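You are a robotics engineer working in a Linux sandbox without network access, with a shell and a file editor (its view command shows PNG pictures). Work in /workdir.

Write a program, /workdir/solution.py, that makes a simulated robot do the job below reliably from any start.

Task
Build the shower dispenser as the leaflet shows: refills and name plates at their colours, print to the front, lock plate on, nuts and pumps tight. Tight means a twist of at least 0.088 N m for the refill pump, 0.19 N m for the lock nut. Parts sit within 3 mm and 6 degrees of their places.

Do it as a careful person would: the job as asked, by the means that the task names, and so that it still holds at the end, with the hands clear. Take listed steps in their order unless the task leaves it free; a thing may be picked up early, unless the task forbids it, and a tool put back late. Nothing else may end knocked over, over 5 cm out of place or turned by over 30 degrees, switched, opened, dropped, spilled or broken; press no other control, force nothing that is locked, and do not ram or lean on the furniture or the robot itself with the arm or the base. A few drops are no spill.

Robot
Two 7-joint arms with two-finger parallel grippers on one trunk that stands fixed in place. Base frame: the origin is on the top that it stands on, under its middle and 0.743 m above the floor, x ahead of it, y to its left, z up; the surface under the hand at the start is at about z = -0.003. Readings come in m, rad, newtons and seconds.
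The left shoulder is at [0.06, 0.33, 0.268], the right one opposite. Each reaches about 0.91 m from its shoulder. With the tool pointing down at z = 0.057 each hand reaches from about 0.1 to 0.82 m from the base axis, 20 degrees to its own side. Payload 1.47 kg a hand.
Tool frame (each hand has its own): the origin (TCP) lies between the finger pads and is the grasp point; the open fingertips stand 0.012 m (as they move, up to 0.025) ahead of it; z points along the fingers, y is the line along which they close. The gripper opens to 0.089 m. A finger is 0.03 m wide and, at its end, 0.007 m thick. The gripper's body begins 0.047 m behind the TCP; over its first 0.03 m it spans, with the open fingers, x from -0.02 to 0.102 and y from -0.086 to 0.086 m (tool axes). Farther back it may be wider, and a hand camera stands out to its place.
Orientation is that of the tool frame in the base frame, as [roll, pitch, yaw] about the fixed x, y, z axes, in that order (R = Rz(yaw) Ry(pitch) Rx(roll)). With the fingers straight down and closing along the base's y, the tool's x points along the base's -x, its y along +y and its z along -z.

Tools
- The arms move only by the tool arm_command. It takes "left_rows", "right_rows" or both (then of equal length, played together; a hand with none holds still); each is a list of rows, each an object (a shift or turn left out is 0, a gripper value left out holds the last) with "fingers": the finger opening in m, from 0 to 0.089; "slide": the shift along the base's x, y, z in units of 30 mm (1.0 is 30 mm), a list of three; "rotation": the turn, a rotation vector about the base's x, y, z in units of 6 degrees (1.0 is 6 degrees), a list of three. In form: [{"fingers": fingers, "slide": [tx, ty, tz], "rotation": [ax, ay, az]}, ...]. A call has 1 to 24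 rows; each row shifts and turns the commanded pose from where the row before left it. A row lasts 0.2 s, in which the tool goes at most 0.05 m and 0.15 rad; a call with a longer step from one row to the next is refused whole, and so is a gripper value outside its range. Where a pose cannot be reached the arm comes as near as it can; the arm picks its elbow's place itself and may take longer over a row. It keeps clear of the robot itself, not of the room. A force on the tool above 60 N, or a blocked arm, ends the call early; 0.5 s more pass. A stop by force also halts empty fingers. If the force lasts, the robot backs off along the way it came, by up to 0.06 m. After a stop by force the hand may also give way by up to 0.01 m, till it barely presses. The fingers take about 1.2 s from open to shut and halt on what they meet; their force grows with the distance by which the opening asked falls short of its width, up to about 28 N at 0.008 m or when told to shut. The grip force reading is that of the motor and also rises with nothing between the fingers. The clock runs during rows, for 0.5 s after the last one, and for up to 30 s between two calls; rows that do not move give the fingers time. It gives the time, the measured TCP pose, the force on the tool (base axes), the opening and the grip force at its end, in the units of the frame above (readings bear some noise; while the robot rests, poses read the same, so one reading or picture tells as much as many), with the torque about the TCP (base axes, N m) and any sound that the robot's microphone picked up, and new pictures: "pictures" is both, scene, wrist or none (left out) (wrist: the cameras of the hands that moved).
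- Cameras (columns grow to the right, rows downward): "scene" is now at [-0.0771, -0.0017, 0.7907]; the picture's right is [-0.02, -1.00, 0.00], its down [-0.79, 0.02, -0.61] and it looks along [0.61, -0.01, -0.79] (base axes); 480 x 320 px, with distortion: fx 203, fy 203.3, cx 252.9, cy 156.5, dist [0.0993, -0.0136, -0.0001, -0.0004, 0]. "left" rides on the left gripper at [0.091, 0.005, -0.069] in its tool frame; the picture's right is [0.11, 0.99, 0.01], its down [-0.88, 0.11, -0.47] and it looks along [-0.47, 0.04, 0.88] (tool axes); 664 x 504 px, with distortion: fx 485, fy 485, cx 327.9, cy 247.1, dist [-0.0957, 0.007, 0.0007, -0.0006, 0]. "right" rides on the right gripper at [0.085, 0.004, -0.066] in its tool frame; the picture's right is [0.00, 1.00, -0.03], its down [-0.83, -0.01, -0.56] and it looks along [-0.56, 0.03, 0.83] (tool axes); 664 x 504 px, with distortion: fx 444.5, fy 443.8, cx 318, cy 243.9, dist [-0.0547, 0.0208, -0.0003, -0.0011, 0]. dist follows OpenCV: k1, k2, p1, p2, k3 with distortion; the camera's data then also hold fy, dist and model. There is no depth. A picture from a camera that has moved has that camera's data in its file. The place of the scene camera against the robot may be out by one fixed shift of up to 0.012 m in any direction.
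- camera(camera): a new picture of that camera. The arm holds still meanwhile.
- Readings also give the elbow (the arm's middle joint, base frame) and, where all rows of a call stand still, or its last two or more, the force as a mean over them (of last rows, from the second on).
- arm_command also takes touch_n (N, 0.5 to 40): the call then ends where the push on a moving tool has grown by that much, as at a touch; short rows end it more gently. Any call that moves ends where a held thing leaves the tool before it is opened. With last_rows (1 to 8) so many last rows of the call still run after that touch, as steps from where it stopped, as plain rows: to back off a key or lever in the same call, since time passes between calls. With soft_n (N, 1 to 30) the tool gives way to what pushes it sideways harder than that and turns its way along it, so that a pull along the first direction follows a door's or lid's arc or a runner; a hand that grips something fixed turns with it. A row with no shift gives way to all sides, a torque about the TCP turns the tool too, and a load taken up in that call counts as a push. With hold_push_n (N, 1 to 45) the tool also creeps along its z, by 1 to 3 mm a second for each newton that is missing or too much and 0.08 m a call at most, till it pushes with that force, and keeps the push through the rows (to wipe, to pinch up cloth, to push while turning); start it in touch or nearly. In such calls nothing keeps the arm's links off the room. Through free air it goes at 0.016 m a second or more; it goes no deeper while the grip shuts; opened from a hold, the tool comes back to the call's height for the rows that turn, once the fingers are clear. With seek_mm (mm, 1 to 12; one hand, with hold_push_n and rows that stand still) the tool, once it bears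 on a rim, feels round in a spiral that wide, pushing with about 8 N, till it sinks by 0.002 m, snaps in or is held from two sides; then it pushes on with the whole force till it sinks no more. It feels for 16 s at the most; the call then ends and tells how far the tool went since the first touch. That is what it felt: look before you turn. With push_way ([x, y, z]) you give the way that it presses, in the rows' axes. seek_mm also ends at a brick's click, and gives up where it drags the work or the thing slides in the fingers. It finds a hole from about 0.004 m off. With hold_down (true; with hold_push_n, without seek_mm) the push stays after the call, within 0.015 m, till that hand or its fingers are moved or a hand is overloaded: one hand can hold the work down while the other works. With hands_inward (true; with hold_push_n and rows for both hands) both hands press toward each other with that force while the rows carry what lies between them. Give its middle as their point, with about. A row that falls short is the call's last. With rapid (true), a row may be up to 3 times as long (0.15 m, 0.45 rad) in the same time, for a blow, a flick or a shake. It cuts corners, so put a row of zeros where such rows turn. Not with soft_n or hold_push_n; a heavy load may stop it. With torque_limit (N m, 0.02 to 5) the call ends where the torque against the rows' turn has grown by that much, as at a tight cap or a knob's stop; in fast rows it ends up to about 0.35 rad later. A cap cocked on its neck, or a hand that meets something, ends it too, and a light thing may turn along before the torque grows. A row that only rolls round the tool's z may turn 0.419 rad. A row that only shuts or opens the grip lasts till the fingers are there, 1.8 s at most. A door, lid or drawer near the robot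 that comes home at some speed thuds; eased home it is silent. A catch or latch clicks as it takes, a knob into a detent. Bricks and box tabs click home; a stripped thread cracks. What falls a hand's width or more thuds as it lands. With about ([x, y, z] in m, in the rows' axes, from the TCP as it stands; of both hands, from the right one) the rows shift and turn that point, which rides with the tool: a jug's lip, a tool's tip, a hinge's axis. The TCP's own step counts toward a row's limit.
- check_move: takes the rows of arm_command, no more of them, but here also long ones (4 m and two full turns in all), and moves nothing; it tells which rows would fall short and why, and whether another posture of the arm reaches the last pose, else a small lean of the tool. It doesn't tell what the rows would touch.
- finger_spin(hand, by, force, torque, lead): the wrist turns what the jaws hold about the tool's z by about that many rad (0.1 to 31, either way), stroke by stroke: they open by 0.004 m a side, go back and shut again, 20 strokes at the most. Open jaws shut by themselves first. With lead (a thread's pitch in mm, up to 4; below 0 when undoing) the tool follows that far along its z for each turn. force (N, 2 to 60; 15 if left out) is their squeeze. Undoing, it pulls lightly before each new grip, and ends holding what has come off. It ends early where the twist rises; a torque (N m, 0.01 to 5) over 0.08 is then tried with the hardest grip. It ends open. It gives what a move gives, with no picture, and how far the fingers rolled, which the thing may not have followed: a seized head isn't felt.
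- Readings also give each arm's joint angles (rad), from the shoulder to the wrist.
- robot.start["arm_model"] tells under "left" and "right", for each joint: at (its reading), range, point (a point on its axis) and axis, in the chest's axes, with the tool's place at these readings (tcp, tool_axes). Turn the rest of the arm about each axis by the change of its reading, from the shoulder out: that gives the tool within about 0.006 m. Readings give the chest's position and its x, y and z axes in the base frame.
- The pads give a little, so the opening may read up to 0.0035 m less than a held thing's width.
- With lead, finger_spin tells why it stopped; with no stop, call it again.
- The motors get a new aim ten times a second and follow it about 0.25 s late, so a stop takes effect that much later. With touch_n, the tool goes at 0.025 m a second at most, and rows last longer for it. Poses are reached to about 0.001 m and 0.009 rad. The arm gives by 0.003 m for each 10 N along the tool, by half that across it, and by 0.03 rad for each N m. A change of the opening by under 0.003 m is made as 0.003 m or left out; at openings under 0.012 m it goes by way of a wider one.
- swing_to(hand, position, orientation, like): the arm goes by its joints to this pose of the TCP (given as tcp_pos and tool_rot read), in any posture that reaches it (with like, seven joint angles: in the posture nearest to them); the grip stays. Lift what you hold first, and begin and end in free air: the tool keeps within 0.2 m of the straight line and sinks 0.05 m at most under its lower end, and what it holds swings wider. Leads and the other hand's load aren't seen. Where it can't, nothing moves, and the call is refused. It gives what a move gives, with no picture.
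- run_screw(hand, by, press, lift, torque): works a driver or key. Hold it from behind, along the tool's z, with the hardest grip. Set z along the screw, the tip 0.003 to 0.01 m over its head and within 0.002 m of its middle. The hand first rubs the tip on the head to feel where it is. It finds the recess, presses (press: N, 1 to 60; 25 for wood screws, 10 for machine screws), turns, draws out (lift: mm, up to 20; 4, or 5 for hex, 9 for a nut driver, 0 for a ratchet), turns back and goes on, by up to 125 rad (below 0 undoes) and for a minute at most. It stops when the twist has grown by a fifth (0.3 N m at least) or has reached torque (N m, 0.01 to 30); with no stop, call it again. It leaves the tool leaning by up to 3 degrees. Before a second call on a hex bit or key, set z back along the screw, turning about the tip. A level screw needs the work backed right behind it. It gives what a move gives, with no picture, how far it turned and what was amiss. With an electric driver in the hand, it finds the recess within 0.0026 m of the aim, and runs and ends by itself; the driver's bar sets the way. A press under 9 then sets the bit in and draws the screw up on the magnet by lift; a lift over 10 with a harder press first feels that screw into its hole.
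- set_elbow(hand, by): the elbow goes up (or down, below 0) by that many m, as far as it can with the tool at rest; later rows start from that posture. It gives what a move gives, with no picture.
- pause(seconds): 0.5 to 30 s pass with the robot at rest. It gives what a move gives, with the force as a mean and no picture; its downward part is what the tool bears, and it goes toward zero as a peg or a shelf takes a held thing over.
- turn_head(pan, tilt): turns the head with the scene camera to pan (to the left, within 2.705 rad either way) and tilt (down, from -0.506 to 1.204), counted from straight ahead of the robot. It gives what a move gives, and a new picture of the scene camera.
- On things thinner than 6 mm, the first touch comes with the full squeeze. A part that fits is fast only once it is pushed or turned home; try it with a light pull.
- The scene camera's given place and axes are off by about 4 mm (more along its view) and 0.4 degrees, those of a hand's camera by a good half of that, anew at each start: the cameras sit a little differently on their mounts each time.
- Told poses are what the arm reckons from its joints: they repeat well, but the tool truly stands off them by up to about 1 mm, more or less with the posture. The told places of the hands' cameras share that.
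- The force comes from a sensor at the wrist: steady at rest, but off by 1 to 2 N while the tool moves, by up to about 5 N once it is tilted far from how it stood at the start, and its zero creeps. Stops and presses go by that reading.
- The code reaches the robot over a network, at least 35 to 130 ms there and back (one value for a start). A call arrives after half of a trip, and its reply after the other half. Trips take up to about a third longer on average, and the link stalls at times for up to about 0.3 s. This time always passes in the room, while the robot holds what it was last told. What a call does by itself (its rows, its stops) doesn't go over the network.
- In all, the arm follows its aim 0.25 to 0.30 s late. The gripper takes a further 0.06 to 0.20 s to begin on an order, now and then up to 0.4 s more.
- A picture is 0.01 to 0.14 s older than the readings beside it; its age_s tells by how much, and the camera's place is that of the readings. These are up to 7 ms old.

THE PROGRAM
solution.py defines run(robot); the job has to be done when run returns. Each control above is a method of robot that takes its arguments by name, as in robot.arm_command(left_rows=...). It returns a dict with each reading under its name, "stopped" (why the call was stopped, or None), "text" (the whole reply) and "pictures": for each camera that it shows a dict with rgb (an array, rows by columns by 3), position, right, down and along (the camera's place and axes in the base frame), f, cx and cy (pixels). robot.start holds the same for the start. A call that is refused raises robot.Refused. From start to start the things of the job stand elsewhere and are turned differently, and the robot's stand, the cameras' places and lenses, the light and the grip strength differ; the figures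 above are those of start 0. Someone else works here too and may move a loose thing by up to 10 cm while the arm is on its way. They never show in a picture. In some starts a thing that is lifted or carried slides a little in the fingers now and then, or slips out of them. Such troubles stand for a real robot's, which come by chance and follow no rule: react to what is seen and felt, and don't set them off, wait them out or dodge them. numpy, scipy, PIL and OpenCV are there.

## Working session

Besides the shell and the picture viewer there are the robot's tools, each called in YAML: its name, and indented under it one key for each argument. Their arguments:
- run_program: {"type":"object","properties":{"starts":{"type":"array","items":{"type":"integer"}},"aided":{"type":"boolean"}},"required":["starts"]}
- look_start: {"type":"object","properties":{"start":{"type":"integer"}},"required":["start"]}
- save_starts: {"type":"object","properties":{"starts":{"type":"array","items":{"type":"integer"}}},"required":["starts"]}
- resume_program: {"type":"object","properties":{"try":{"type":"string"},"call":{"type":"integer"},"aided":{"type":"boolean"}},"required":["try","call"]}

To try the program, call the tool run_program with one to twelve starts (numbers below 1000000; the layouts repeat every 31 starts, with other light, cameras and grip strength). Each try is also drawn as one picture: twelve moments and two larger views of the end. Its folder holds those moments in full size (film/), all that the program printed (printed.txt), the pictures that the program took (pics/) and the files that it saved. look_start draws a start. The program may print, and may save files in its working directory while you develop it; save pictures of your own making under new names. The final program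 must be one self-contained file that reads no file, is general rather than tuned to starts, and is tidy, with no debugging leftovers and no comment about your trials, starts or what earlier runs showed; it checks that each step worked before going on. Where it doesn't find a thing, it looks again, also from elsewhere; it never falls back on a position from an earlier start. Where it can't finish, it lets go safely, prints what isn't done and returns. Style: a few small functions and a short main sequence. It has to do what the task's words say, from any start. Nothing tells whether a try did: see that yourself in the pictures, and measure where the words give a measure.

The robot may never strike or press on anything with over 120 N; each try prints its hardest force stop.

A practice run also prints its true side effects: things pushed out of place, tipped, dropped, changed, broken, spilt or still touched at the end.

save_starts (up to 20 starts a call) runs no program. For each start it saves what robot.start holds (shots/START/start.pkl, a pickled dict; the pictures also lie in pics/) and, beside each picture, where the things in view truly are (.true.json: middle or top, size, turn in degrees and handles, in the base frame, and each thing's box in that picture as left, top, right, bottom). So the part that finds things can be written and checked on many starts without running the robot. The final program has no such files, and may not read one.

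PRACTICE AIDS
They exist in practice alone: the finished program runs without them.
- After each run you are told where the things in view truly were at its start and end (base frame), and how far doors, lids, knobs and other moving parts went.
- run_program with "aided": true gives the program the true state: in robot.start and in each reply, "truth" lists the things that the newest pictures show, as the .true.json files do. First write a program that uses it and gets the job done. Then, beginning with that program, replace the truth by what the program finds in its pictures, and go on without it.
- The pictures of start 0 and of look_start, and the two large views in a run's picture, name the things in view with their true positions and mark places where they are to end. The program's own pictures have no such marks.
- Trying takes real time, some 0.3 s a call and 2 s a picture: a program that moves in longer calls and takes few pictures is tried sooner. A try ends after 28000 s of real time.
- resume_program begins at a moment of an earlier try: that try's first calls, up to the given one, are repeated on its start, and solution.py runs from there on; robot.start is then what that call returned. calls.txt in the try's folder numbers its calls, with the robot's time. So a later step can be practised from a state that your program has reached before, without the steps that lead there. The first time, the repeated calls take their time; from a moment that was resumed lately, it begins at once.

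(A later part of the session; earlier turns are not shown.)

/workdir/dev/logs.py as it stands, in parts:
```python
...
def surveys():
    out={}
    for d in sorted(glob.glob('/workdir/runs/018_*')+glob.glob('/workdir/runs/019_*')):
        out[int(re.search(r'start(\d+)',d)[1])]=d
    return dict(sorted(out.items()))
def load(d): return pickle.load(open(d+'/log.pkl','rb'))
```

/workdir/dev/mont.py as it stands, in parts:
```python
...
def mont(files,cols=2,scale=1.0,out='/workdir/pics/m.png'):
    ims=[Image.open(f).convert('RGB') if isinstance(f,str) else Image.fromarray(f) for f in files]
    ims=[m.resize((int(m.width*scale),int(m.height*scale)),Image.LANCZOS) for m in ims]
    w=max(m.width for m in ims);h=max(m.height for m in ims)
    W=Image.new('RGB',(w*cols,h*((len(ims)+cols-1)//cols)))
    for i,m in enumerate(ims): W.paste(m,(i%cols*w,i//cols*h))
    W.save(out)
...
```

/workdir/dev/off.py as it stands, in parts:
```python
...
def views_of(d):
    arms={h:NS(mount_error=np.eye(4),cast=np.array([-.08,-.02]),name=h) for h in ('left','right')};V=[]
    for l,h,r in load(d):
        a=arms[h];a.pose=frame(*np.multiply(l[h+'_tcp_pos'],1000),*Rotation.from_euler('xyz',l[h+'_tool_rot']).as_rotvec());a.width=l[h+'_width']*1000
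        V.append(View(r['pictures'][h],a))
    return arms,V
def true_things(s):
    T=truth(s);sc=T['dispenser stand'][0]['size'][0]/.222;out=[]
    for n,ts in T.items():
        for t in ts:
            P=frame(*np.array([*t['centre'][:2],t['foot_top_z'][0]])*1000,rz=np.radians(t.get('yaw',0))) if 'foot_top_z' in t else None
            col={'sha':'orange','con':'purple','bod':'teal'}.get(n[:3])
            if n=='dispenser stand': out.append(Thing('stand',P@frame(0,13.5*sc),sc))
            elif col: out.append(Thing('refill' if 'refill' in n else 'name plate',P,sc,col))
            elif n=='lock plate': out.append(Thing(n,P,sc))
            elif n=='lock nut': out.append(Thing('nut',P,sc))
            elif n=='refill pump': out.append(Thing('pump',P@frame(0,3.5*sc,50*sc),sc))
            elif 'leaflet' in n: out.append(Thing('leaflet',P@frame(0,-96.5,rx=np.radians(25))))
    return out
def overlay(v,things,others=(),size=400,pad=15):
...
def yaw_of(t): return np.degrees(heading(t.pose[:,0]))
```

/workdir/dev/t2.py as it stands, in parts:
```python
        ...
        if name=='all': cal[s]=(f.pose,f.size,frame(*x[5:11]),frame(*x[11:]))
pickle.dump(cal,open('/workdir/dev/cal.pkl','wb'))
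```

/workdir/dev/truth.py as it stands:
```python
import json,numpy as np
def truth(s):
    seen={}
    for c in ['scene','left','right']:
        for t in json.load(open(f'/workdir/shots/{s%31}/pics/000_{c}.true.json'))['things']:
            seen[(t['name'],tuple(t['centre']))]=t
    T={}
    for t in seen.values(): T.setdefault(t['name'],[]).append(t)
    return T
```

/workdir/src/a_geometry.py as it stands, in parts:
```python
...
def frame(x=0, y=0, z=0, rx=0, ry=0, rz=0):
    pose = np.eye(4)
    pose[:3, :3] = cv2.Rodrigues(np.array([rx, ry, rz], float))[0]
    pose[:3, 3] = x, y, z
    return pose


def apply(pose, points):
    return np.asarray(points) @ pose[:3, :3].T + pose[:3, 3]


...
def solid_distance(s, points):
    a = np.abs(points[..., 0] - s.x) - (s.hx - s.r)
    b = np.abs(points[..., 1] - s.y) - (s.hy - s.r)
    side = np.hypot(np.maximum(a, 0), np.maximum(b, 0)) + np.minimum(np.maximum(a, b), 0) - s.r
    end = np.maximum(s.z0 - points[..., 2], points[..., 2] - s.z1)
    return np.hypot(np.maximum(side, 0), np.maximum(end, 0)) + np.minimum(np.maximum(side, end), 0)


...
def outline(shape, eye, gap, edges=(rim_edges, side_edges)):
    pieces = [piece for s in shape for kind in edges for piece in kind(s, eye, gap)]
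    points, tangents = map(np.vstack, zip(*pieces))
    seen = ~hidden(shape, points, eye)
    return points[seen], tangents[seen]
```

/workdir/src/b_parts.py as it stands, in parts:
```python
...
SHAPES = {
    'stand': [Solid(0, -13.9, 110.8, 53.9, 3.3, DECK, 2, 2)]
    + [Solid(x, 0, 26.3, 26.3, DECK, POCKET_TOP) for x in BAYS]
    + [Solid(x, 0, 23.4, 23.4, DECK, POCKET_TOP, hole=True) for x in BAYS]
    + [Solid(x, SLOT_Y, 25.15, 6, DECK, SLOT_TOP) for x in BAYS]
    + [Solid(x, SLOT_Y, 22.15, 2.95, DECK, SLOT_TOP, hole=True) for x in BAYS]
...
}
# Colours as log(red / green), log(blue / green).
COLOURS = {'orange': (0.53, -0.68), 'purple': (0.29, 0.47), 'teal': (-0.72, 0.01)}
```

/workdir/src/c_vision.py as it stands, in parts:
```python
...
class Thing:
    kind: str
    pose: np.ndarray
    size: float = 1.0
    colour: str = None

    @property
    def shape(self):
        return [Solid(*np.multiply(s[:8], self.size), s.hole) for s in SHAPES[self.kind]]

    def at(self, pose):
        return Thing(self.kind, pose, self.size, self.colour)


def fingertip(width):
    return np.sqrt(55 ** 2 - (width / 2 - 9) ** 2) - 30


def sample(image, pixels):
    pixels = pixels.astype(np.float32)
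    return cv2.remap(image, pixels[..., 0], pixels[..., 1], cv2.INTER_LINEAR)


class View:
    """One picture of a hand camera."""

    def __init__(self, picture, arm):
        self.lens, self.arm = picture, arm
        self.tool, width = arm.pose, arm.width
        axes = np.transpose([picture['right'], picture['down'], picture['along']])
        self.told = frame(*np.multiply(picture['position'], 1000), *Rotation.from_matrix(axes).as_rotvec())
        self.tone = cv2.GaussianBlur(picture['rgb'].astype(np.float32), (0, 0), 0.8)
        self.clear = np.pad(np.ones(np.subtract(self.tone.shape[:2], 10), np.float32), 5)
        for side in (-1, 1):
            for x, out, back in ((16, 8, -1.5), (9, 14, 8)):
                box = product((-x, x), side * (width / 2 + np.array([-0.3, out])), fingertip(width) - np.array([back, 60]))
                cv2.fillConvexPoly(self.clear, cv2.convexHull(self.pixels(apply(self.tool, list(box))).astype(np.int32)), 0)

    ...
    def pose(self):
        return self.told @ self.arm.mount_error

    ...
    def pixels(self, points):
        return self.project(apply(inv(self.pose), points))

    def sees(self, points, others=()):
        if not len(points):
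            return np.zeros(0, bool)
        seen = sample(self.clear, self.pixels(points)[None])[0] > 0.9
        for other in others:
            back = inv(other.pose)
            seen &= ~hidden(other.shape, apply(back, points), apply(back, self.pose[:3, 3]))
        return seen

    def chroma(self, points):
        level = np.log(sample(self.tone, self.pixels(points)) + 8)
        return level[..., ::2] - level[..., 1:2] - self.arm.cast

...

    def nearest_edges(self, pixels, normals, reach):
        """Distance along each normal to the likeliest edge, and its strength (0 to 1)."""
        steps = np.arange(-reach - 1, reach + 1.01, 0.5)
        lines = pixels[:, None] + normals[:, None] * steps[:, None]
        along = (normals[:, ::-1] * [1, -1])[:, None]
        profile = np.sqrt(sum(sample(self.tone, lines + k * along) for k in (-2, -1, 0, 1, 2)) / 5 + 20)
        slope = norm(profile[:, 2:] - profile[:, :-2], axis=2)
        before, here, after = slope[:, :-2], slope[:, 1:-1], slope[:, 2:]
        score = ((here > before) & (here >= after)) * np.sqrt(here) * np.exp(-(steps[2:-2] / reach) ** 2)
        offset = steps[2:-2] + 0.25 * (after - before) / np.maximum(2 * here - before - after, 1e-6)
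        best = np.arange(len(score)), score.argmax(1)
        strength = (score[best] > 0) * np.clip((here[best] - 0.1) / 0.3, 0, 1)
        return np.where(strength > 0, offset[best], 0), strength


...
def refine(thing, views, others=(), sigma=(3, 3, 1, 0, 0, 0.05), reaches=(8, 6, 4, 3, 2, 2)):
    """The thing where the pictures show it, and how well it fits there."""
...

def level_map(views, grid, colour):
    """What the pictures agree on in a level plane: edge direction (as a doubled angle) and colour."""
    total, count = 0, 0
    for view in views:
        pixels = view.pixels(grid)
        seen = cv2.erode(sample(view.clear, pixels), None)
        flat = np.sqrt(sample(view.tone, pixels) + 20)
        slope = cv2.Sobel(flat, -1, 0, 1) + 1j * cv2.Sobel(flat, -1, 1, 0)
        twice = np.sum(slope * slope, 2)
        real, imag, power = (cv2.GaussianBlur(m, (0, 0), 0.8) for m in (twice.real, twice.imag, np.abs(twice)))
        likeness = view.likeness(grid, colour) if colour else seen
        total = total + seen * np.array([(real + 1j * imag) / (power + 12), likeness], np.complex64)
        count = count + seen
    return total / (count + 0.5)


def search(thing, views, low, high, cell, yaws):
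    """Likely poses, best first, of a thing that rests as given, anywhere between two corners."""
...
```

```bash
cd /workdir/dev && cat > t3.py <<'E'
from off import *
cal=pickle.load(open('/workdir/dev/cal.pkl','rb'))
kinds=sys.argv[1].split(',')
for s,d in surveys().items():
    arms,V=views_of(d);T=true_things(s)
    P,size,arms['right'].mount_error,arms['left'].mount_error=cal[s];z0=P[2,3];dz=z0-T[0].pose[2,3]
    for kind,col,z,sym,n in [('refill',c,4,4,1) for c in COLOURS]+[('name plate',c,4,2,1) for c in COLOURS]+[('lock plate',None,14.5,2,1),('nut',None,4,99,2),('pump',None,57,1,3),('leaflet',None,0,1,1),('holder',None,4,99,1)]:
        if kind not in kinds: continue
        W=V[7:10] if col else V[21:24] if kind!='leaflet' else V[:3]+V[14:17]
        t0=time.time()
        ny={'lock plate':120,'leaflet':120}.get(kind,36)
        proto=Thing(kind,frame(z=z0+z*size,rx=np.radians(25)*(kind=='leaflet')),size if kind!='leaflet' else 1,col)
        box=((250,-560),(780,60)) if col else ((250,-60),(780,560)) if kind!='leaflet' else ((50,-350),(450,350))
        g=search(proto,W,*box,2 if kind!='leaflet' else 4,np.arange(0,2*pi/sym,2*pi/ny));out=[]
        for i in range(n+2):
            t,sc=next(g);f,sh=refine(t,W,sigma=(3,3,2,0,0,.05))
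            tr=min([u for u in T if u.kind==kind.replace('holder','pump') and u.colour==col],key=lambda u:norm((u.pose-f.pose)[:3,3]))
            e=(f.pose-tr.pose)[:3,3]-[0,0,dz]
            out.append('%.2f/%.2f '%(sc,sh)+('(%.1f %.1f %.1f %d)'%(*e,(yaw_of(f)-yaw_of(tr)+180/sym)%(360/sym)-180/sym) if norm(e)<14 else 'x%d'%norm(e)))
        print(s,kind,col or '',' | '.join(out),'t%.1f'%(time.time()-t0))
E
python3 t3.py "refill,name plate" > /tmp/a.txt & python3 t3.py "lock plate,nut,pump,leaflet,holder" > /tmp/b.txt; wait; sort -s -k2,2 /tmp/a.txt /tmp/b.txt
```

```text
1 holder  0.31/0.60 x55 | 0.26/0.56 x54 | 0.26/0.56 x54 t0.2
2 holder  0.28/0.60 x56 | 0.28/0.58 x57 | 0.28/0.53 x55 t0.1
3 holder  0.35/0.60 x50 | 0.31/0.63 x50 | 0.29/0.60 x49 t0.2
4 holder  0.32/0.56 x52 | 0.30/0.62 x51 | 0.30/0.61 x51 t0.2
6 holder  0.35/0.57 x49 | 0.34/0.60 x49 | 0.27/0.58 x49 t0.2
9 holder  0.36/0.63 x52 | 0.33/0.39 x51 | 0.31/0.39 x53 t0.2
11 holder  0.36/0.53 x56 | 0.35/0.57 x56 | 0.34/0.56 x56 t0.2
13 holder  0.45/0.82 x57 | 0.31/0.55 x55 | 0.24/0.32 x97 t0.2
17 holder  0.36/0.61 x56 | 0.35/0.59 x55 | 0.33/0.53 x56 t0.2
18 holder  0.30/0.55 x50 | 0.29/0.49 x49 | 0.23/0.61 x51 t0.2
20 holder  0.38/0.52 x52 | 0.33/0.55 x52 | 0.33/0.53 x52 t0.2
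21 holder  0.35/0.63 x52 | 0.34/0.64 x52 | 0.32/0.63 x52 t0.2
26 holder  0.33/0.56 x53 | 0.33/0.56 x53 | 0.31/0.59 x53 t0.2
27 holder  0.35/0.56 x55 | 0.30/0.49 x55 | 0.30/0.50 x55 t0.2
1 leaflet  0.19/0.26 x199 | 0.18/0.22 x208 | 0.18/0.22 x195 t1.0
2 leaflet  0.19/0.21 x205 | 0.17/0.20 x194 | 0.17/0.23 x214 t1.0
3 leaflet  0.19/0.19 x218 | 0.17/0.24 x229 | 0.16/0.17 x181 t1.0
4 leaflet  0.18/0.24 x210 | 0.17/0.17 x190 | 0.17/0.23 x206 t1.0
6 leaflet  0.18/0.26 x216 | 0.18/0.28 x219 | 0.17/0.18 x199 t1.0
9 leaflet  0.20/0.24 x219 | 0.20/0.25 x195 | 0.20/0.24 x199 t1.0
11 leaflet  0.26/0.23 x215 | 0.23/0.24 x220 | 0.23/0.28 x220 t1.0
13 leaflet  0.21/0.25 x205 | 0.20/0.24 x197 | 0.19/0.25 x202 t1.0
17 leaflet  0.18/0.28 x213 | 0.17/0.20 x212 | 0.16/0.30 x200 t1.0
18 leaflet  0.16/0.21 x210 | 0.15/0.19 x216 | 0.15/0.21 x215 t1.0
20 leaflet  0.18/0.39 x207 | 0.18/0.23 x203 | 0.17/0.19 x197 t1.0
21 leaflet  0.18/0.28 x220 | 0.18/0.28 x212 | 0.16/0.28 x213 t1.0
26 leaflet  0.20/0.24 x222 | 0.18/0.23 x220 | 0.18/0.24 x221 t1.1
27 leaflet  0.19/0.20 x210 | 0.18/0.22 x215 | 0.18/0.14 x190 t1.1
1 lock plate  0.67/0.90 (0.1 -0.0 -0.3 0) | 0.40/0.56 x57 | 0.37/0.49 x25 t1.2
2 lock plate  0.64/0.85 (-0.4 1.1 -1.1 0) | 0.40/0.55 x60 | 0.38/0.48 x32 t1.1
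3 lock plate  0.57/0.81 (-0.2 -0.4 -0.6 0) | 0.33/0.52 x52 | 0.33/0.53 x53 t1.1
4 lock plate  0.56/0.74 (1.1 -0.3 0.3 0) | 0.34/0.47 x57 | 0.33/0.44 x18 t1.1
6 lock plate  0.63/0.73 (0.3 0.3 -0.8 0) | 0.38/0.51 x52 | 0.38/0.47 x22 t1.2
9 lock plate  0.67/0.58 (-1.5 0.0 -0.2 0) | 0.41/0.44 x55 | 0.41/0.35 x28 t1.2
11 lock plate  0.60/0.76 (1.3 0.7 0.8 0) | 0.34/0.49 x57 | 0.33/0.47 x26 t1.2
13 lock plate  0.64/0.91 (-0.2 -1.0 -0.2 0) | 0.37/0.51 x33 | 0.35/0.51 x18 t1.2
17 lock plate  0.61/0.75 (0.0 0.9 -0.6 0) | 0.34/0.47 x61 | 0.34/0.43 x21 t1.2
18 lock plate  0.58/0.80 (-1.1 0.7 -1.0 0) | 0.33/0.51 x52 | 0.31/0.42 x28 t1.2
20 lock plate  0.62/0.78 (0.2 -0.2 -0.0 0) | 0.37/0.48 x25 | 0.37/0.49 x56 t1.1
21 lock plate  0.63/0.81 (-0.5 -0.5 -0.7 0) | 0.35/0.51 x24 | 0.34/0.53 x55 t1.1
26 lock plate  0.58/0.79 (-1.0 -0.1 0.7 0) | 0.36/0.54 x59 | 0.36/0.51 x26 t1.2
27 lock plate  0.60/0.85 (-0.4 0.3 -0.3 0) | 0.39/0.51 x31 | 0.38/0.55 x58 t1.3
1 name plate orange 0.39/0.85 (-0.4 0.7 0.5 0) | 0.29/0.35 x254 | 0.28/0.34 x239 t0.3
1 name plate purple 0.26/0.76 (0.5 0.2 -0.3 0) | 0.15/0.32 x17 | 0.12/0.36 x124 t0.3
1 name plate teal 0.31/0.86 (0.6 0.9 0.1 0) | 0.20/0.40 x125 | 0.18/0.37 x110 t0.3
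2 name plate orange 0.28/0.73 (-1.2 1.6 3.5 -1) | 0.27/0.39 x252 | 0.27/0.47 x284 t0.3
2 name plate purple 0.26/0.52 (-4.8 0.8 1.1 -5) | 0.21/0.55 x188 | 0.18/0.39 x214 t0.3
2 name plate teal 0.22/0.59 (-3.3 2.0 1.4 -12) | 0.16/0.27 x132 | 0.15/0.54 x22 t0.3
3 name plate orange 0.43/0.88 (0.2 -0.6 0.7 0) | 0.38/0.47 x276 | 0.38/0.39 x268 t0.3
3 name plate purple 0.22/0.37 x116 | 0.20/0.75 (-0.8 -0.1 0.0 0) | 0.16/0.39 x129 t0.3
3 name plate teal 0.25/0.78 (-0.1 -0.5 0.5 0) | 0.18/0.43 x129 | 0.17/0.47 x17 t0.3
4 name plate orange 0.31/0.35 x272 | 0.28/0.51 x260 | 0.27/0.87 (0.6 0.5 -1.4 0) t0.3
4 name plate purple 0.46/0.86 (0.2 -0.3 -1.0 0) | 0.27/0.57 x122 | 0.25/0.36 x96 t0.3
4 name plate teal 0.22/0.92 (0.2 0.0 -0.9 0) | 0.21/0.60 x86 | 0.20/0.42 x139 t0.3
6 name plate orange 0.38/0.40 x231 | 0.36/0.32 x236 | 0.36/0.40 x246 t0.3
6 name plate purple 0.22/0.48 x94 | 0.19/0.43 x90 | 0.19/0.55 x152 t0.3
6 name plate teal 0.24/0.84 (0.3 0.5 0.7 0) | 0.20/0.40 x164 | 0.19/0.36 x219 t0.3
9 name plate orange 0.36/0.58 x109 | 0.31/0.68 (0.4 -0.2 0.6 1) | 0.30/0.32 x297 t0.3
9 name plate purple 0.34/0.75 (-0.0 0.0 0.2 0) | 0.26/0.42 x44 | 0.24/0.41 x17 t0.3
9 name plate teal 0.30/0.75 (-0.2 -0.0 0.4 0) | 0.19/0.38 x97 | 0.18/0.42 x128 t0.3
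11 name plate orange 0.30/0.39 x248 | 0.29/0.33 x265 | 0.28/0.34 x392 t0.3
11 name plate purple 0.32/0.83 (0.4 0.1 -0.2 0) | 0.17/0.54 (2.4 -10.5 -0.7 0) | 0.15/0.39 x112 t0.3
11 name plate teal 0.29/0.85 (-0.0 -0.2 0.7 0) | 0.17/0.33 x16 | 0.15/0.35 x155 t0.3
13 name plate orange 0.34/0.49 x302 | 0.33/0.54 x284 | 0.32/0.35 x286 t0.3
13 name plate purple 0.28/0.83 (0.1 -0.7 0.2 0) | 0.22/0.51 x17 | 0.22/0.35 x161 t0.3
13 name plate teal 0.27/0.81 (-0.2 -0.4 -0.2 0) | 0.24/0.44 x175 | 0.17/0.54 x174 t0.3
17 name plate orange 0.38/0.83 (0.7 0.7 1.1 0) | 0.36/0.48 x322 | 0.34/0.43 x338 t0.3
17 name plate purple 0.22/0.73 (0.4 0.3 -0.8 0) | 0.19/0.49 x110 | 0.17/0.57 x122 t0.3
17 name plate teal 0.20/0.77 (1.6 0.8 0.0 0) | 0.14/0.38 x162 | 0.14/0.45 x112 t0.3
18 name plate orange 0.39/0.46 x293 | 0.36/0.82 (0.0 -0.1 -0.0 0) | 0.35/0.42 x310 t0.3
18 name plate purple 0.36/0.82 (-0.6 0.2 0.0 0) | 0.21/0.48 x16 | 0.21/0.45 x173 t0.3
18 name plate teal 0.28/0.51 x214 | 0.28/0.59 x200 | 0.28/0.77 (0.2 -0.4 -0.5 0) t0.3
20 name plate orange 0.36/0.86 (-0.1 -0.2 0.4 -1) | 0.32/0.40 x271 | 0.30/0.43 x283 t0.3
20 name plate purple 0.29/0.76 (0.4 0.1 0.4 0) | 0.21/0.38 x114 | 0.20/0.45 x15 t0.3
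20 name plate teal 0.27/0.49 x109 | 0.27/0.75 (0.2 0.0 -0.4 0) | 0.26/0.55 x84 t0.3
21 name plate orange 0.44/0.89 (0.3 0.6 -0.5 0) | 0.38/0.48 x221 | 0.37/0.38 x196 t0.3
21 name plate purple 0.32/0.87 (0.3 0.3 -0.8 0) | 0.22/0.48 x122 | 0.19/0.47 x152 t0.3
21 name plate teal 0.30/0.82 (0.3 0.5 -0.6 0) | 0.29/0.37 x93 | 0.22/0.44 x18 t0.3
26 name plate orange 0.27/0.38 x308 | 0.26/0.39 x291 | 0.25/0.37 x157 t0.3
26 name plate purple 0.31/0.80 (0.4 1.0 0.8 0) | 0.20/0.57 x164 | 0.18/0.60 x155 t0.3
26 name plate teal 0.31/0.87 (0.2 0.3 0.5 0) | 0.19/0.53 x67 | 0.19/0.50 x14 t0.3
27 name plate orange 0.45/0.85 (-0.2 1.0 0.2 0) | 0.28/0.51 x15 | 0.26/0.31 x297 t0.3
27 name plate purple 0.22/0.72 (0.6 0.3 0.3 0) | 0.20/0.57 x199 | 0.16/0.35 x221 t0.3
27 name plate teal 0.27/0.71 (0.5 0.8 -0.4 0) | 0.14/0.57 x113 | 0.13/0.32 x163 t0.3
1 nut  0.53/0.82 (-0.1 -0.4 1.1 0) | 0.52/0.81 (-0.1 0.5 1.1 1) | 0.38/0.61 x90 | 0.38/0.67 x52 t0.2
2 nut  0.59/0.86 (-0.5 1.3 0.9 0) | 0.55/0.81 (-0.2 0.9 0.7 -1) | 0.44/0.63 x69 | 0.40/0.67 x59 t0.2
3 nut  0.50/0.81 (0.5 0.5 0.8 0) | 0.43/0.80 (-0.1 0.2 1.0 0) | 0.35/0.67 x79 | 0.30/0.64 x80 t0.2
4 nut  0.49/0.82 (0.9 0.7 -0.0 0) | 0.42/0.71 (1.0 -0.2 1.2 0) | 0.38/0.51 x88 | 0.28/0.67 x91 t0.2
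6 nut  0.52/0.78 (1.4 0.8 2.2 0) | 0.48/0.74 (1.0 -0.9 1.4 -1) | 0.39/0.55 x101 | 0.35/0.53 x91 t0.2
9 nut  0.54/0.60 (-1.5 -1.4 0.2 -1) | 0.42/0.44 x66 | 0.40/0.62 (-1.3 -1.6 1.8 1) | 0.37/0.48 x65 t0.2
11 nut  0.55/0.73 (1.1 1.1 0.5 0) | 0.48/0.71 (0.4 1.2 0.7 0) | 0.39/0.47 x105 | 0.38/0.59 x59 t0.2
13 nut  0.56/0.82 (0.6 -0.4 1.3 0) | 0.51/0.79 (-0.0 -1.4 1.5 1) | 0.40/0.59 x65 | 0.39/0.68 x67 t0.2
17 nut  0.54/0.69 (0.8 1.7 0.9 1) | 0.49/0.72 (0.8 1.1 0.4 -1) | 0.37/0.56 x89 | 0.34/0.55 x91 t0.2
18 nut  0.53/0.77 (-0.3 0.8 0.0 0) | 0.52/0.79 (-0.7 0.7 0.1 1) | 0.37/0.56 x60 | 0.34/0.62 x87 t0.2
20 nut  0.55/0.83 (-0.3 0.4 1.2 1) | 0.51/0.80 (-0.3 0.2 0.7 0) | 0.36/0.51 x78 | 0.29/0.58 x70 t0.2
21 nut  0.53/0.75 (0.5 0.5 -0.2 0) | 0.53/0.75 (0.5 0.5 -0.3 1) | 0.38/0.62 x72 | 0.37/0.61 x65 t0.2
26 nut  0.56/0.79 (-0.1 0.6 1.3 0) | 0.48/0.72 (-0.1 -0.0 1.2 0) | 0.35/0.52 x58 | 0.30/0.50 x55 t0.2
27 nut  0.57/0.82 (0.5 0.6 0.6 0) | 0.54/0.77 (0.2 0.5 0.4 1) | 0.42/0.60 x100 | 0.37/0.61 x103 t0.2
1 pump  0.34/0.69 (-0.5 -0.1 -1.5 3) | 0.31/0.70 (-0.2 -0.0 -1.5 -1) | 0.29/0.67 (-0.4 0.1 -1.3 3) | 0.14/0.26 x36 | 0.14/0.18 x102 t1.0
2 pump  0.33/0.66 (-0.4 1.1 -1.1 4) | 0.33/0.66 (-0.4 1.2 -0.7 -1) | 0.30/0.66 (0.3 1.0 -0.7 2) | 0.18/0.18 x56 | 0.16/0.29 x46 t0.9
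3 pump  0.28/0.66 (0.4 0.3 -1.1 0) | 0.27/0.67 (0.8 -0.1 -0.9 0) | 0.23/0.68 (0.3 0.8 -0.8 -1) | 0.15/0.23 x87 | 0.14/0.22 x82 t0.9
4 pump  0.30/0.68 (0.5 0.4 -0.4 1) | 0.29/0.63 (0.9 0.4 -0.9 0) | 0.26/0.60 (0.8 0.0 -0.4 1) | 0.16/0.22 x36 | 0.14/0.21 x59 t0.9
6 pump  0.33/0.60 (1.5 1.6 -0.1 1) | 0.30/0.56 (2.4 -0.3 -1.0 -2) | 0.27/0.61 (1.8 -1.2 -0.7 2) | 0.18/0.19 x38 | 0.17/0.44 x208 t1.0
9 pump  0.31/0.63 (-1.2 -1.6 0.0 5) | 0.30/0.56 (-0.6 -1.0 -0.2 -1) | 0.28/0.56 (-2.2 -0.5 -0.1 -3) | 0.21/0.24 x137 | 0.17/0.16 x121 t0.9
11 pump  0.30/0.59 (1.1 0.3 -1.5 5) | 0.28/0.57 (1.2 1.0 -0.4 6) | 0.25/0.60 (1.2 0.6 -1.3 4) | 0.17/0.18 x61 | 0.16/0.23 x31 t1.0
13 pump  0.34/0.66 (1.6 -0.7 0.2 -2) | 0.30/0.68 (0.4 -0.9 -1.2 1) | 0.27/0.69 (0.5 -1.2 -0.8 0) | 0.21/0.26 x135 | 0.19/0.26 x150 t1.0
17 pump  0.35/0.63 (0.5 1.2 -0.9 0) | 0.32/0.65 (0.5 0.4 -1.1 2) | 0.30/0.62 (0.6 0.8 -1.1 1) | 0.13/0.22 x54 | 0.13/0.29 x31 t1.0
18 pump  0.31/0.70 (-0.8 0.0 -0.7 3) | 0.29/0.62 (-0.7 0.3 -0.5 3) | 0.22/0.65 (0.2 -0.3 -0.5 5) | 0.21/0.34 x29 | 0.13/0.23 x49 t0.9
20 pump  0.38/0.62 (0.4 0.2 -1.3 0) | 0.35/0.63 (0.2 0.7 -1.1 -1) | 0.34/0.64 (0.2 -0.0 -1.5 -4) | 0.16/0.15 x145 | 0.15/0.30 x144 t0.9
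21 pump  0.34/0.69 (0.7 0.4 -2.5 1) | 0.29/0.67 (0.3 -0.2 -2.4 1) | 0.27/0.62 (0.6 -0.4 -2.2 1) | 0.14/0.29 x26 | 0.13/0.41 x188 t0.9
26 pump  0.34/0.61 (0.0 -0.3 -0.6 1) | 0.31/0.64 (0.3 -0.0 -0.7 2) | 0.29/0.63 (-0.6 0.4 -0.6 -1) | 0.17/0.21 x119 | 0.13/0.44 x206 t1.0
27 pump  0.35/0.61 (0.7 0.9 -1.2 0) | 0.32/0.64 (0.2 0.9 -1.4 0) | 0.31/0.63 (0.6 0.9 -1.5 3) | 0.15/0.22 x146 | 0.14/0.22 x85 t1.0
1 refill orange 0.35/0.78 (-0.1 0.5 0.5 -2) | 0.09/0.31 x16 | 0.09/0.76 x86 t0.5
1 refill purple 0.26/0.75 (-0.5 1.4 0.5 0) | 0.05/0.33 x17 | 0.05/0.79 x86 t0.4
1 refill teal 0.36/0.85 (0.0 0.3 0.6 -1) | 0.08/0.31 x16 | 0.07/0.78 x86 t0.4
2 refill orange 0.25/0.75 (-1.6 -0.1 2.4 0) | 0.08/0.22 x169 | 0.08/0.27 x44 t0.4
2 refill purple 0.31/0.78 (0.5 0.6 3.6 2) | 0.08/0.77 x73 | 0.07/0.32 x21 t0.4
2 refill teal 0.25/0.77 (-0.9 0.1 3.4 0) | 0.07/0.43 x19 | 0.07/0.39 x15 t0.4
3 refill orange 0.35/0.89 (-0.4 -0.3 1.1 0) | 0.08/0.16 x264 | 0.07/0.27 x209 t0.5
3 refill purple 0.26/0.83 (0.0 0.1 0.9 0) | 0.06/0.39 x17 | 0.05/0.84 x96 t0.5
3 refill teal 0.27/0.85 (-0.3 -0.3 0.6 0) | 0.07/0.32 x16 | 0.04/0.30 x49 t0.5
4 refill orange 0.30/0.83 (0.6 0.4 -0.9 1) | 0.08/0.22 x43 | 0.07/0.20 x100 t0.4
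4 refill purple 0.38/0.82 (0.5 0.5 -0.4 0) | 0.11/0.83 x72 | 0.07/0.27 x20 t0.4
4 refill teal 0.31/0.79 (0.8 0.1 -0.4 0) | 0.07/0.24 x24 | 0.07/0.24 x19 t0.4
6 refill orange 0.35/0.87 (0.1 0.4 1.0 -2) | 0.09/0.20 x218 | 0.08/0.85 x81 t0.4
6 refill purple 0.31/0.88 (0.1 0.7 1.2 0) | 0.07/0.88 x79 | 0.05/0.29 x17 t0.4
6 refill teal 0.27/0.85 (0.3 0.8 0.9 -1) | 0.07/0.31 x22 | 0.05/0.87 x82 t0.4
9 refill orange 0.35/0.83 (0.3 -0.4 0.7 0) | 0.11/0.24 x332 | 0.10/0.39 x19 t0.4
9 refill purple 0.31/0.78 (-0.0 -0.5 0.8 1) | 0.06/0.26 x49 | 0.06/0.31 x14 t0.5
9 refill teal 0.29/0.84 (-0.0 -0.5 0.4 2) | 0.08/0.83 x69 | 0.06/0.34 x18 t0.4
11 refill orange 0.33/0.84 (0.2 1.2 0.9 0) | 0.08/0.20 x268 | 0.08/0.23 x259 t0.5
11 refill purple 0.29/0.81 (1.1 0.9 0.6 0) | 0.06/0.36 x17 | 0.06/0.35 x17 t0.5
11 refill teal 0.30/0.84 (0.5 0.8 0.6 0) | 0.09/0.81 x83 | 0.06/0.21 x73 t0.5
13 refill orange 0.38/0.81 (-0.3 -0.4 0.6 1) | 0.09/0.30 x32 | 0.08/0.32 x50 t0.5
13 refill purple 0.34/0.84 (-0.1 -0.6 0.4 -1) | 0.06/0.29 x15 | 0.05/0.36 x20 t0.5
13 refill teal 0.35/0.80 (0.2 -0.9 0.3 0) | 0.06/0.28 x45 | 0.05/0.22 x47 t0.4
17 refill orange 0.37/0.85 (1.3 0.8 0.4 1) | 0.08/0.21 x295 | 0.07/0.23 x323 t0.5
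17 refill purple 0.24/0.79 (0.8 0.5 -0.0 0) | 0.07/0.30 x14 | 0.05/0.29 x38 t0.5
17 refill teal 0.27/0.86 (1.7 1.0 0.3 0) | 0.11/0.39 (-4.9 -11.9 0.3 22) | 0.07/0.79 x83 t0.5
18 refill orange 0.31/0.87 (0.2 0.2 0.3 -1) | 0.09/0.40 x17 | 0.09/0.32 x186 t0.4
18 refill purple 0.30/0.85 (-0.2 0.2 0.3 -1) | 0.06/0.87 x75 | 0.05/0.36 x17 t0.4
18 refill teal 0.36/0.81 (-0.7 0.8 0.3 0) | 0.07/0.34 x21 | 0.07/0.34 x18 t0.4
20 refill orange 0.34/0.80 (-0.1 0.3 0.4 0) | 0.08/0.38 x20 | 0.08/0.26 x205 t0.4
20 refill purple 0.27/0.81 (0.0 0.8 0.9 -1) | 0.06/0.80 x73 | 0.05/0.31 x29 t0.4
20 refill teal 0.36/0.89 (-0.2 0.8 0.5 0) | 0.13/0.48 (-0.3 -13.3 -0.1 0) | 0.07/0.80 x84 t0.4
21 refill orange 0.34/0.89 (0.5 0.5 -0.0 0) | 0.09/0.25 x264 | 0.08/0.20 x284 t0.5
21 refill purple 0.26/0.86 (0.8 0.2 -0.1 0) | 0.07/0.33 x17 | 0.05/0.86 x102 t0.5
21 refill teal 0.31/0.86 (0.1 0.0 -0.2 0) | 0.06/0.40 x14 | 0.06/0.34 x14 t0.5
26 refill orange 0.33/0.86 (0.1 1.0 0.8 0) | 0.09/0.31 x14 | 0.08/0.31 x15 t0.5
26 refill purple 0.30/0.86 (-0.4 1.1 1.0 0) | 0.07/0.24 x17 | 0.05/0.85 x111 t0.5
26 refill teal 0.29/0.85 (0.0 0.6 0.5 2) | 0.08/0.16 x48 | 0.07/0.36 x18 t0.5
27 refill orange 0.30/0.81 (0.2 0.8 0.5 0) | 0.06/0.30 x31 | 0.06/0.18 x249 t0.5
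27 refill purple 0.29/0.84 (0.6 1.2 0.5 -2) | 0.09/0.36 x14 | 0.08/0.73 x84 t0.5
27 refill teal 0.27/0.74 (-0.3 0.3 0.2 1) | 0.09/0.80 x87 | 0.07/0.31 x18 t0.5
```

```bash
cd /workdir/dev && cat > t4.py <<'E'
from off import *
cal=pickle.load(open('/workdir/dev/cal.pkl','rb'))
from collections import defaultdict
S=defaultdict(list)
for s,d in surveys().items():
    arms,V=views_of(d);T=true_things(s)
    P,size,arms['right'].mount_error,arms['left'].mount_error=cal[s];dz=P[2,3]-T[0].pose[2,3]
    for t in T: t.pose[2,3]+=dz
    row=[]
    for h,W in (('right',V[3:7]),('left',V[17:21])):
        pts=apply(P,np.array([[x,-40,13] for x in (-100,-95,95,100)])*size)
        c=np.vstack([sample(v.tone,v.pixels(pts)[None])[0][v.sees(pts)] for v in W]);arms[h].grey=np.median(c/c.mean(1,keepdims=True),0)
        g=np.sqrt(cv2.blur(W[0].tone,(1,5))+20);row.append('noise %.3f'%np.median(norm(g[:,1:]-g[:,:-1],axis=2)))
    R=defaultdict(list)
    for t in T+[Thing('table',P)]:
        pts={'refill':[[x,y,z] for x in (-15,15) for y in (-15,15) for z in (30,90)],'name plate':[[x,0,z] for x in (-15,0,15) for z in (8,15,25)],'nut':[[8,0,14],[-8,0,14],[0,8,14],[0,-8,14]],'table':[[0,-100,0],[0,70,0]]}.get(t.kind)
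        if not pts: continue
        pts=apply(t.pose,np.array(pts)*size)
        for v in V:
            c=sample(v.tone,v.pixels(pts)[None])/v.arm.grey
            hsv=cv2.cvtColor(c.astype(np.float32),cv2.COLOR_RGB2HSV)[0][v.sees(pts,[u for u in T if u is not t and u.kind!='leaflet'])]
            S[t.kind,t.colour]+=list(hsv);R[t.colour or t.kind]+=list(hsv)
    print(s,row,{k:np.median(a,0)[:2].astype(float).round(2).tolist() for k,a in R.items()})
for k,a in S.items(): print(k,*np.percentile(a,[2,10,25,50,75,90,98],axis=0).T)
E
python3 t4.py
```

```text
1 ['noise 0.059', 'noise 0.042'] {'orange': [22.03, 0.68], 'purple': [272.29, 0.38], 'teal': [176.11, 0.46], 'nut': [39.9, 0.63], 'table': [131.34, 0.11]}
2 ['noise 0.063', 'noise 0.054'] {'orange': [25.73, 0.69], 'purple': [276.4, 0.33], 'teal': [183.73, 0.44], 'nut': [42.09, 0.64], 'table': [108.19, 0.12]}
3 ['noise 0.030', 'noise 0.041'] {'orange': [22.45, 0.68], 'purple': [274.89, 0.35], 'teal': [176.13, 0.44], 'nut': [37.01, 0.62], 'table': [115.95, 0.09]}
4 ['noise 0.028', 'noise 0.050'] {'orange': [25.03, 0.66], 'purple': [278.29, 0.35], 'teal': [180.19, 0.38], 'nut': [38.6, 0.65], 'table': [129.58, 0.11]}
6 ['noise 0.053', 'noise 0.052'] {'orange': [21.33, 0.67], 'purple': [276.38, 0.34], 'teal': [172.74, 0.41], 'nut': [41.05, 0.62], 'table': [113.13, 0.13]}
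9 ['noise 0.041', 'noise 0.038'] {'orange': [26.19, 0.71], 'purple': [273.38, 0.39], 'teal': [185.31, 0.46], 'nut': [40.32, 0.62], 'table': [121.42, 0.08]}
11 ['noise 0.051', 'noise 0.041'] {'orange': [23.46, 0.67], 'purple': [271.57, 0.36], 'teal': [174.46, 0.45], 'nut': [40.68, 0.6], 'table': [137.91, 0.07]}
13 ['noise 0.066', 'noise 0.063'] {'orange': [24.39, 0.73], 'purple': [278.49, 0.35], 'teal': [178.25, 0.44], 'nut': [34.89, 0.67], 'table': [98.46, 0.12]}
17 ['noise 0.053', 'noise 0.048'] {'orange': [21.94, 0.66], 'purple': [274.69, 0.35], 'teal': [177.13, 0.39], 'nut': [40.4, 0.64], 'table': [101.25, 0.11]}
18 ['noise 0.041', 'noise 0.035'] {'orange': [23.31, 0.73], 'purple': [273.83, 0.4], 'teal': [178.98, 0.52], 'nut': [36.66, 0.66], 'table': [104.2, 0.13]}
20 ['noise 0.051', 'noise 0.033'] {'orange': [25.29, 0.71], 'purple': [274.77, 0.37], 'teal': [178.33, 0.47], 'nut': [38.33, 0.62], 'table': [108.54, 0.1]}
21 ['noise 0.040', 'noise 0.058'] {'orange': [23.63, 0.69], 'purple': [279.95, 0.34], 'teal': [179.87, 0.5], 'nut': [39.81, 0.66], 'table': [161.04, 0.17]}
26 ['noise 0.039', 'noise 0.066'] {'orange': [24.01, 0.65], 'purple': [274.26, 0.34], 'teal': [178.27, 0.41], 'nut': [37.58, 0.6], 'table': [120.2, 0.13]}
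27 ['noise 0.061', 'noise 0.042'] {'orange': [24.39, 0.65], 'purple': [271.24, 0.35], 'teal': [182.32, 0.43], 'nut': [38.62, 0.6], 'table': [108.31, 0.19]}
('refill', 'orange') [17.99 20.38 22.47 24.4  26.27 27.72 29.42] [0.44 0.59 0.68 0.73 0.78 0.83 0.89] [ 79.02 111.81 132.95 164.5  190.8  214.17 236.78]
('name plate', 'orange') [18.27 20.35 21.92 23.69 25.16 26.28 28.23] [0.39 0.51 0.58 0.65 0.71 0.76 0.8 ] [ 81.49 101.71 124.71 150.6  178.91 204.69 226.68]
('refill', 'purple') [266.18 268.95 271.21 274.1  280.46 288.58 313.1 ] [0.15 0.26 0.34 0.39 0.43 0.45 0.5 ] [ 53.15  73.54  90.96 115.91 133.87 147.93 166.58]
('name plate', 'purple') [267.   269.64 272.04 275.02 280.36 287.43 306.02] [0.13 0.22 0.28 0.34 0.38 0.41 0.45] [ 49.37  66.42  83.67 101.75 120.39 137.94 155.28]
('refill', 'teal') [157.8  168.59 174.29 179.1  182.65 185.82 189.38] [0.15 0.31 0.44 0.52 0.58 0.64 0.71] [ 46.1   67.09  84.46 105.71 124.13 141.26 162.67]
('name plate', 'teal') [160.13 169.66 174.32 178.42 181.79 184.59 189.13] [0.14 0.24 0.31 0.4  0.48 0.54 0.6 ] [ 52.41  71.35  86.76 103.54 123.16 138.05 152.8 ]
('nut', None) [25.53 35.34 37.53 39.33 41.34 44.   53.09] [0.11 0.4  0.58 0.63 0.66 0.69 0.71] [ 79.26 105.79 131.83 166.21 216.94 257.6  277.51]
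('table', None) [ 80.4   98.61 104.59 113.45 128.36 140.77 165.44] [0.06 0.08 0.09 0.11 0.13 0.17 0.2 ] [ 78.53  92.35 103.84 118.18 133.13 148.9  166.15]
```

```bash
cd /workdir && python3 - <<'E'
import re
p='src/b_parts.py';s=open(p).read()
s=s[:s.index('# Colours as')]+'''# Hue, its tolerance, and the least saturation.
COLOURS = {'orange': (24, 13, 0.45), 'purple': (276, 35, 0.22), 'teal': (179, 24, 0.28), 'brass': (40, 13, 0.4)}
TAGS = ('orange', 'purple', 'teal')


'''
open(p,'w').write(s)
p='src/c_vision.py';s=open(p).read()
a=s.index('    def chroma(');b=s.index('    def nearest_edges')
s=s[:a]+'''    def colours(self, points):
        return sample(self.tone, self.pixels(points))

    def likeness(self, points, colour):
        """How much (0 to 1) the picture has that colour at the points."""
        hue, tolerance, saturation = COLOURS[colour]
        rgb = (self.colours(points) / self.arm.grey).astype(np.float32)
        hsv = cv2.cvtColor(rgb.reshape(-1, 1, 3), cv2.COLOR_RGB2HSV).reshape(rgb.shape)
        return np.clip(2.5 - 2.5 * np.abs(hsv[..., 0] - hue) / tolerance, 0, 1) * np.clip(3 * hsv[..., 1] / saturation - 2, 0, 1)

'''+s[b:]
s=s.replace('''    pixels = pixels.astype(np.float32)
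    return cv2.remap(image, pixels[..., 0], pixels[..., 1], cv2.INTER_LINEAR)''','''    grid = pixels.astype(np.float32).reshape(len(pixels), -1, 2)
    return cv2.remap(image, grid, None, cv2.INTER_LINEAR).reshape(pixels.shape[:-1] + image.shape[2:])''')
s=s.replace("sample(self.clear, self.pixels(points)[None])[0] > 0.9","sample(self.clear, self.pixels(points)) > 0.9")
s=s.replace('''        self.clear = np.pad''','''        self.grain = np.median(norm(np.diff(np.sqrt(cv2.blur(self.tone, (1, 5)) + 20), axis=1), axis=2)) + 0.01
        self.clear = np.pad''')
s=s.replace("np.clip((here[best] - 0.1) / 0.3, 0, 1)","np.clip(here[best] / self.grain / 3 - 0.7, 0, 1)")
s=s.replace('''    def at(self, pose):
        return Thing(self.kind, pose, self.size, self.colour)
''','''    @property
    def place(self):
        return self.pose[:3, 3]

    def at(self, pose):
        return Thing(self.kind, pose, self.size, self.colour)

    def point(self, *points):
        """Points given in the part's nominal measures, in the base frame."""
        return apply(self.pose, np.multiply(points, self.size))

    def core(self):
        """Some points well inside its main body."""
        s = SHAPES[self.kind][0]
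        return self.point(*(np.vstack([CORNERS, CORNERS * [0, 1, 0]]) * [0.55 * s.hx, 0.55 * s.hy, 0] + [s.x, s.y, (s.z0 + s.z1) / 2]))

    def distance(self, points):
        points = apply(inv(self.pose), points)
        return np.min([solid_distance(s, points) for s in self.shape if not s.hole], 0)
''')
a=s.index('def level_map')
s=s[:a]+'''def consensus(views, grid, measure):
    """The mean of measure(view, grid) over the views that see each point."""
    seen = [cv2.erode(sample(view.clear, view.pixels(grid)), None) for view in views]
    return sum(part * measure(view, grid) for view, part in zip(views, seen)) / (sum(seen) + 0.5)


def edge_direction(view, grid):
    """The direction of the edges in a level grid, as a complex number with twice their angle."""
    flat = np.sqrt(view.colours(grid) + 20)
    twice = -np.sum((cv2.Sobel(flat, -1, 0, 1) + 1j * cv2.Sobel(flat, -1, 1, 0)) ** 2, 2)
    real, imag, power = (cv2.GaussianBlur(m, (0, 0), 0.8) for m in (twice.real, twice.imag, np.abs(twice)))
    return (real + 1j * imag) / (power + 12)


def match(maps, points, weights, yaws, cell):
    """The mean of weight * map at the points, for each turn and shift of the points."""
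    spots = points @ [1, 1j, 0] / cell
    margin = int(np.abs(spots).max()) + 2
    padded = {id(m): np.pad(m, margin) for m in {id(m): m for m in maps}.values()}
    rows, columns = maps[0].shape
    scores = np.zeros((len(yaws), rows, columns), np.float32)
    for score, turn in zip(scores, np.exp(1j * yaws)):
        for level, spot, weight in zip(maps, spots * turn, weights(turn)):
            i, j = margin + round(spot.real), margin + round(spot.imag)
            score += (padded[id(level)][i:i + rows, j:j + columns] * weight.item()).real
    return scores / len(points)


def search(thing, views, low, high, cell, yaws):
    """Likely poses, best first, of a thing that rests as given, anywhere between two corners."""
    grid = np.moveaxis(np.mgrid[low[0]:high[0]:cell, low[1]:high[1]:cell, 0:1][..., 0], 0, -1)
    gap = 1.5 + max(s.hx + s.hy for s in thing.shape) / 15
    points, tangents = outline(thing.shape, apply(inv(thing.pose), [1, 2, 1e4]), gap)
    points, tangents = apply(thing.pose, points), tangents @ thing.pose[:3, :3].T @ [1, 1j, 0]
    points, tangents = points[np.abs(tangents) > 0.8], tangents[np.abs(tangents) > 0.8]
    heights = np.round(points[:, 2] / 3) * 3
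    levels = {z: consensus(views, grid + UP * z, edge_direction) for z in set(heights)}
    scores = match([levels[z] for z in heights], points, lambda turn: (tangents * turn).conj() ** 2, yaws, cell)
    if thing.colour:
        core = thing.core()
        within, above = (consensus(views, grid + UP * z, lambda view, at: view.likeness(at, thing.colour))
                         for z in (core[:, 2].mean(), heights.max() + 8))
        scores *= match([within * (1 - above ** 2)] * len(core), core, lambda turn: np.ones(len(core)), yaws, cell)
    best, yaw = scores.max(0), yaws[scores.argmax(0)]
    while True:
        top = np.unravel_index(best.argmax(), best.shape)
        yield thing.at(frame(*grid[top], rz=yaw[top]) @ thing.pose), best[top]
        best[norm(grid - grid[top], axis=2) < 15] = -1


def tint(thing, views, others):
    """How much of the thing shows its own colour."""
    core = thing.core()
    likeness = np.concatenate([view.likeness(core, thing.colour)[view.sees(core, others)] for view in views])
    return likeness.sum() / (len(likeness) + 1)


'''
open(p,'w').write(s)
p='dev/off.py';s=open(p).read()
s=s.replace("cast=np.array([-.08,-.02])","grey=np.ones(3)")
s+='''
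def calibrated(s,d):
    cal=pickle.load(open('/workdir/dev/cal.pkl','rb'))
    arms,V=views_of(d);T=true_things(s)
    P,size,arms['right'].mount_error,arms['left'].mount_error=cal[s];dz=P[2,3]-T[0].pose[2,3]
    for t in T: t.pose[2,3]+=dz
    for h,W in (('right',V[3:7]),('left',V[17:21])):
        pts=apply(P,np.array([[x,-40,13] for x in (-100,-95,95,100)])*size)
        c=np.vstack([v.colours(pts)[v.sees(pts)] for v in W]);arms[h].grey=np.median(c/c.mean(1,keepdims=True),0)
    return V,T,Thing('stand',P,size)
'''
open(p,'w').write(s)
E
cd dev; cat > t3.py <<'E'
from off import *
from collections import defaultdict
kinds=sys.argv[1].split(',');G=defaultdict(list);B=defaultdict(list)
for s,d in surveys().items():
    V,T,st=calibrated(s,d);z0=st.place[2];size=st.size
    for kind,col,z,sym,n in [('refill',c,4,4,1) for c in TAGS]+[('name plate',c,4,2,1) for c in TAGS]+[('lock plate',None,14.5,2,1),('nut','brass',4,99,2),('pump',None,56,1,3),('leaflet',None,0,1,1)]:
        if kind not in kinds: continue
        W=V[7:10] if col in TAGS else V[21:24] if kind!='leaflet' else V[:3]+V[14:17]
        ny={'lock plate':120,'leaflet':120}.get(kind,36)
        proto=Thing(kind,frame(z=z0+z*size,rx=np.radians(65)*(kind=='leaflet')),size if kind!='leaflet' else 1,col)
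        box=((250,-560),(780,60)) if col in TAGS else ((250,-60),(780,560)) if kind!='leaflet' else ((50,-350),(450,350))
        g=search(proto,W,*box,2 if kind!='leaflet' else 4,np.arange(0,2*pi/sym,2*pi/ny));got=0
        others=[u for u in T if u.kind in {'name plate':['refill'],'nut':['pump','lock plate']}.get(kind,[])]
        for i in range(n+4):
            t,sc=next(g);f,sh=refine(t,W,others,sigma=(3,3,2,0,0,.05));ti=tint(f,W,others) if col else 1
            tr=min([u for u in T if u.kind==kind and u.colour in (col,None)],key=lambda u:norm(u.place-f.place))
            e=f.place-tr.place
            if kind=='leaflet' and i<1: print(s,e,yaw_of(f)-yaw_of(tr),sc,sh)
            if norm(e)<4: G[kind].append((i-got,sc,sh,ti));got+=1
            elif ti>.4: B[kind].append((i,sc,sh,ti))
        if got<n: print('missed',s,kind,col)
for k in G: print(k,'true min',np.min(G[k],0),'max',np.max(G[k],0),'false',len(B[k]),np.max(B[k],0) if B[k] else '')
E
python3 t3.py "refill,name plate" > /tmp/a.txt & python3 t3.py "lock plate,nut,pump,leaflet" > /tmp/b.txt; wait; cat /tmp/a.txt /tmp/b.txt
```

```text
missed 2 name plate purple
refill true min [0.   0.2  0.74 0.69] max [0.   0.34 0.9  0.96] false 151 [4.   0.11 0.44 0.96]
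name plate true min [0.   0.14 0.64 0.71] max [2.   0.44 0.93 0.96] false 105 [4.   0.39 0.83 0.96]
1 [  8.6  -19.33  -0.65] -180.18982969052348 0.40256375 0.22392175
missed 1 leaflet None
2 [ 0.07 -2.02 -2.  ] -181.66353975377353 0.36237568 0.3249053
3 [-17.11  18.26   2.13] -171.9254704122992 0.3064476 0.1812394
missed 3 leaflet None
4 [ -5.55 -11.56  -2.24] -180.10662848383527 0.35225096 0.357873
missed 4 leaflet None
6 [-12.34  -3.87  -0.37] -183.93111806014994 0.35956365 0.22014928
missed 6 leaflet None
9 [2.72 2.11 8.53] -179.6970317671725 0.34752655 0.31151414
missed 9 leaflet None
11 [-3.   -5.67 -0.4 ] -179.50989237386986 0.32803953 0.3505216
missed 11 leaflet None
13 [ -4.82 -13.74  -5.79] -180.9959512823426 0.41225228 0.3895986
missed 13 leaflet None
17 [ -7.6  -43.73   1.82] -180.09114772631358 0.2996693 0.30616394
18 [-5.02 -0.82 -2.28] -180.2239807869293 0.36505723 0.36619425
missed 18 leaflet None
20 [ 4.16 18.47  5.69] -179.5195365508611 0.35575446 0.3636001
missed 20 leaflet None
21 [-3.76 39.18  4.17] -180.54409596752282 0.38020045 0.23532873
missed 21 leaflet None
26 [-2.6   1.93  1.04] -179.83848757700588 0.2700916 0.31863296
27 [-5.45  8.13  1.  ] -181.87334009380564 0.31159988 0.27766538
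missed 27 leaflet None
lock plate true min [0.   0.6  0.58 1.  ] max [0.   0.73 0.91 1.  ] false 56 [4.   0.44 0.65 1.  ]
nut true min [0.   0.17 0.6  0.69] max [0.   0.36 0.86 0.96] false 16 [5.   0.04 0.47 0.83]
pump true min [0.   0.23 0.57 1.  ] max [0.   0.4  0.74 1.  ] false 56 [6.   0.24 0.47 1.  ]
leaflet true min [0.   0.27 0.32 1.  ] max [1.   0.36 0.36 1.  ] false 67 [4.   0.41 0.41 1.  ]
```

```bash
cd /workdir/dev; cat > t5.py <<'E'
from off import *
ims=[]
for s in (3,26):
    V,T,st=calibrated(s,surveys()[s])
    L=[t for t in T if t.kind=='leaflet']
    ims+=[overlay(v,L,pad=200,size=520) for v in (V[0],V[14],V[15])]
V,T,st=calibrated(2,surveys()[2])
ims+=[overlay(v,[st],size=520) for v in V[1:7]]
V,T,st=calibrated(9,surveys()[9])
ims+=[overlay(v,[t for t in T if t.kind in('pump','nut','lock plate')],size=520) for v in V[21:24]]
mont(ims,3)
E
python3 t5.py
```

```text
(no output)
```

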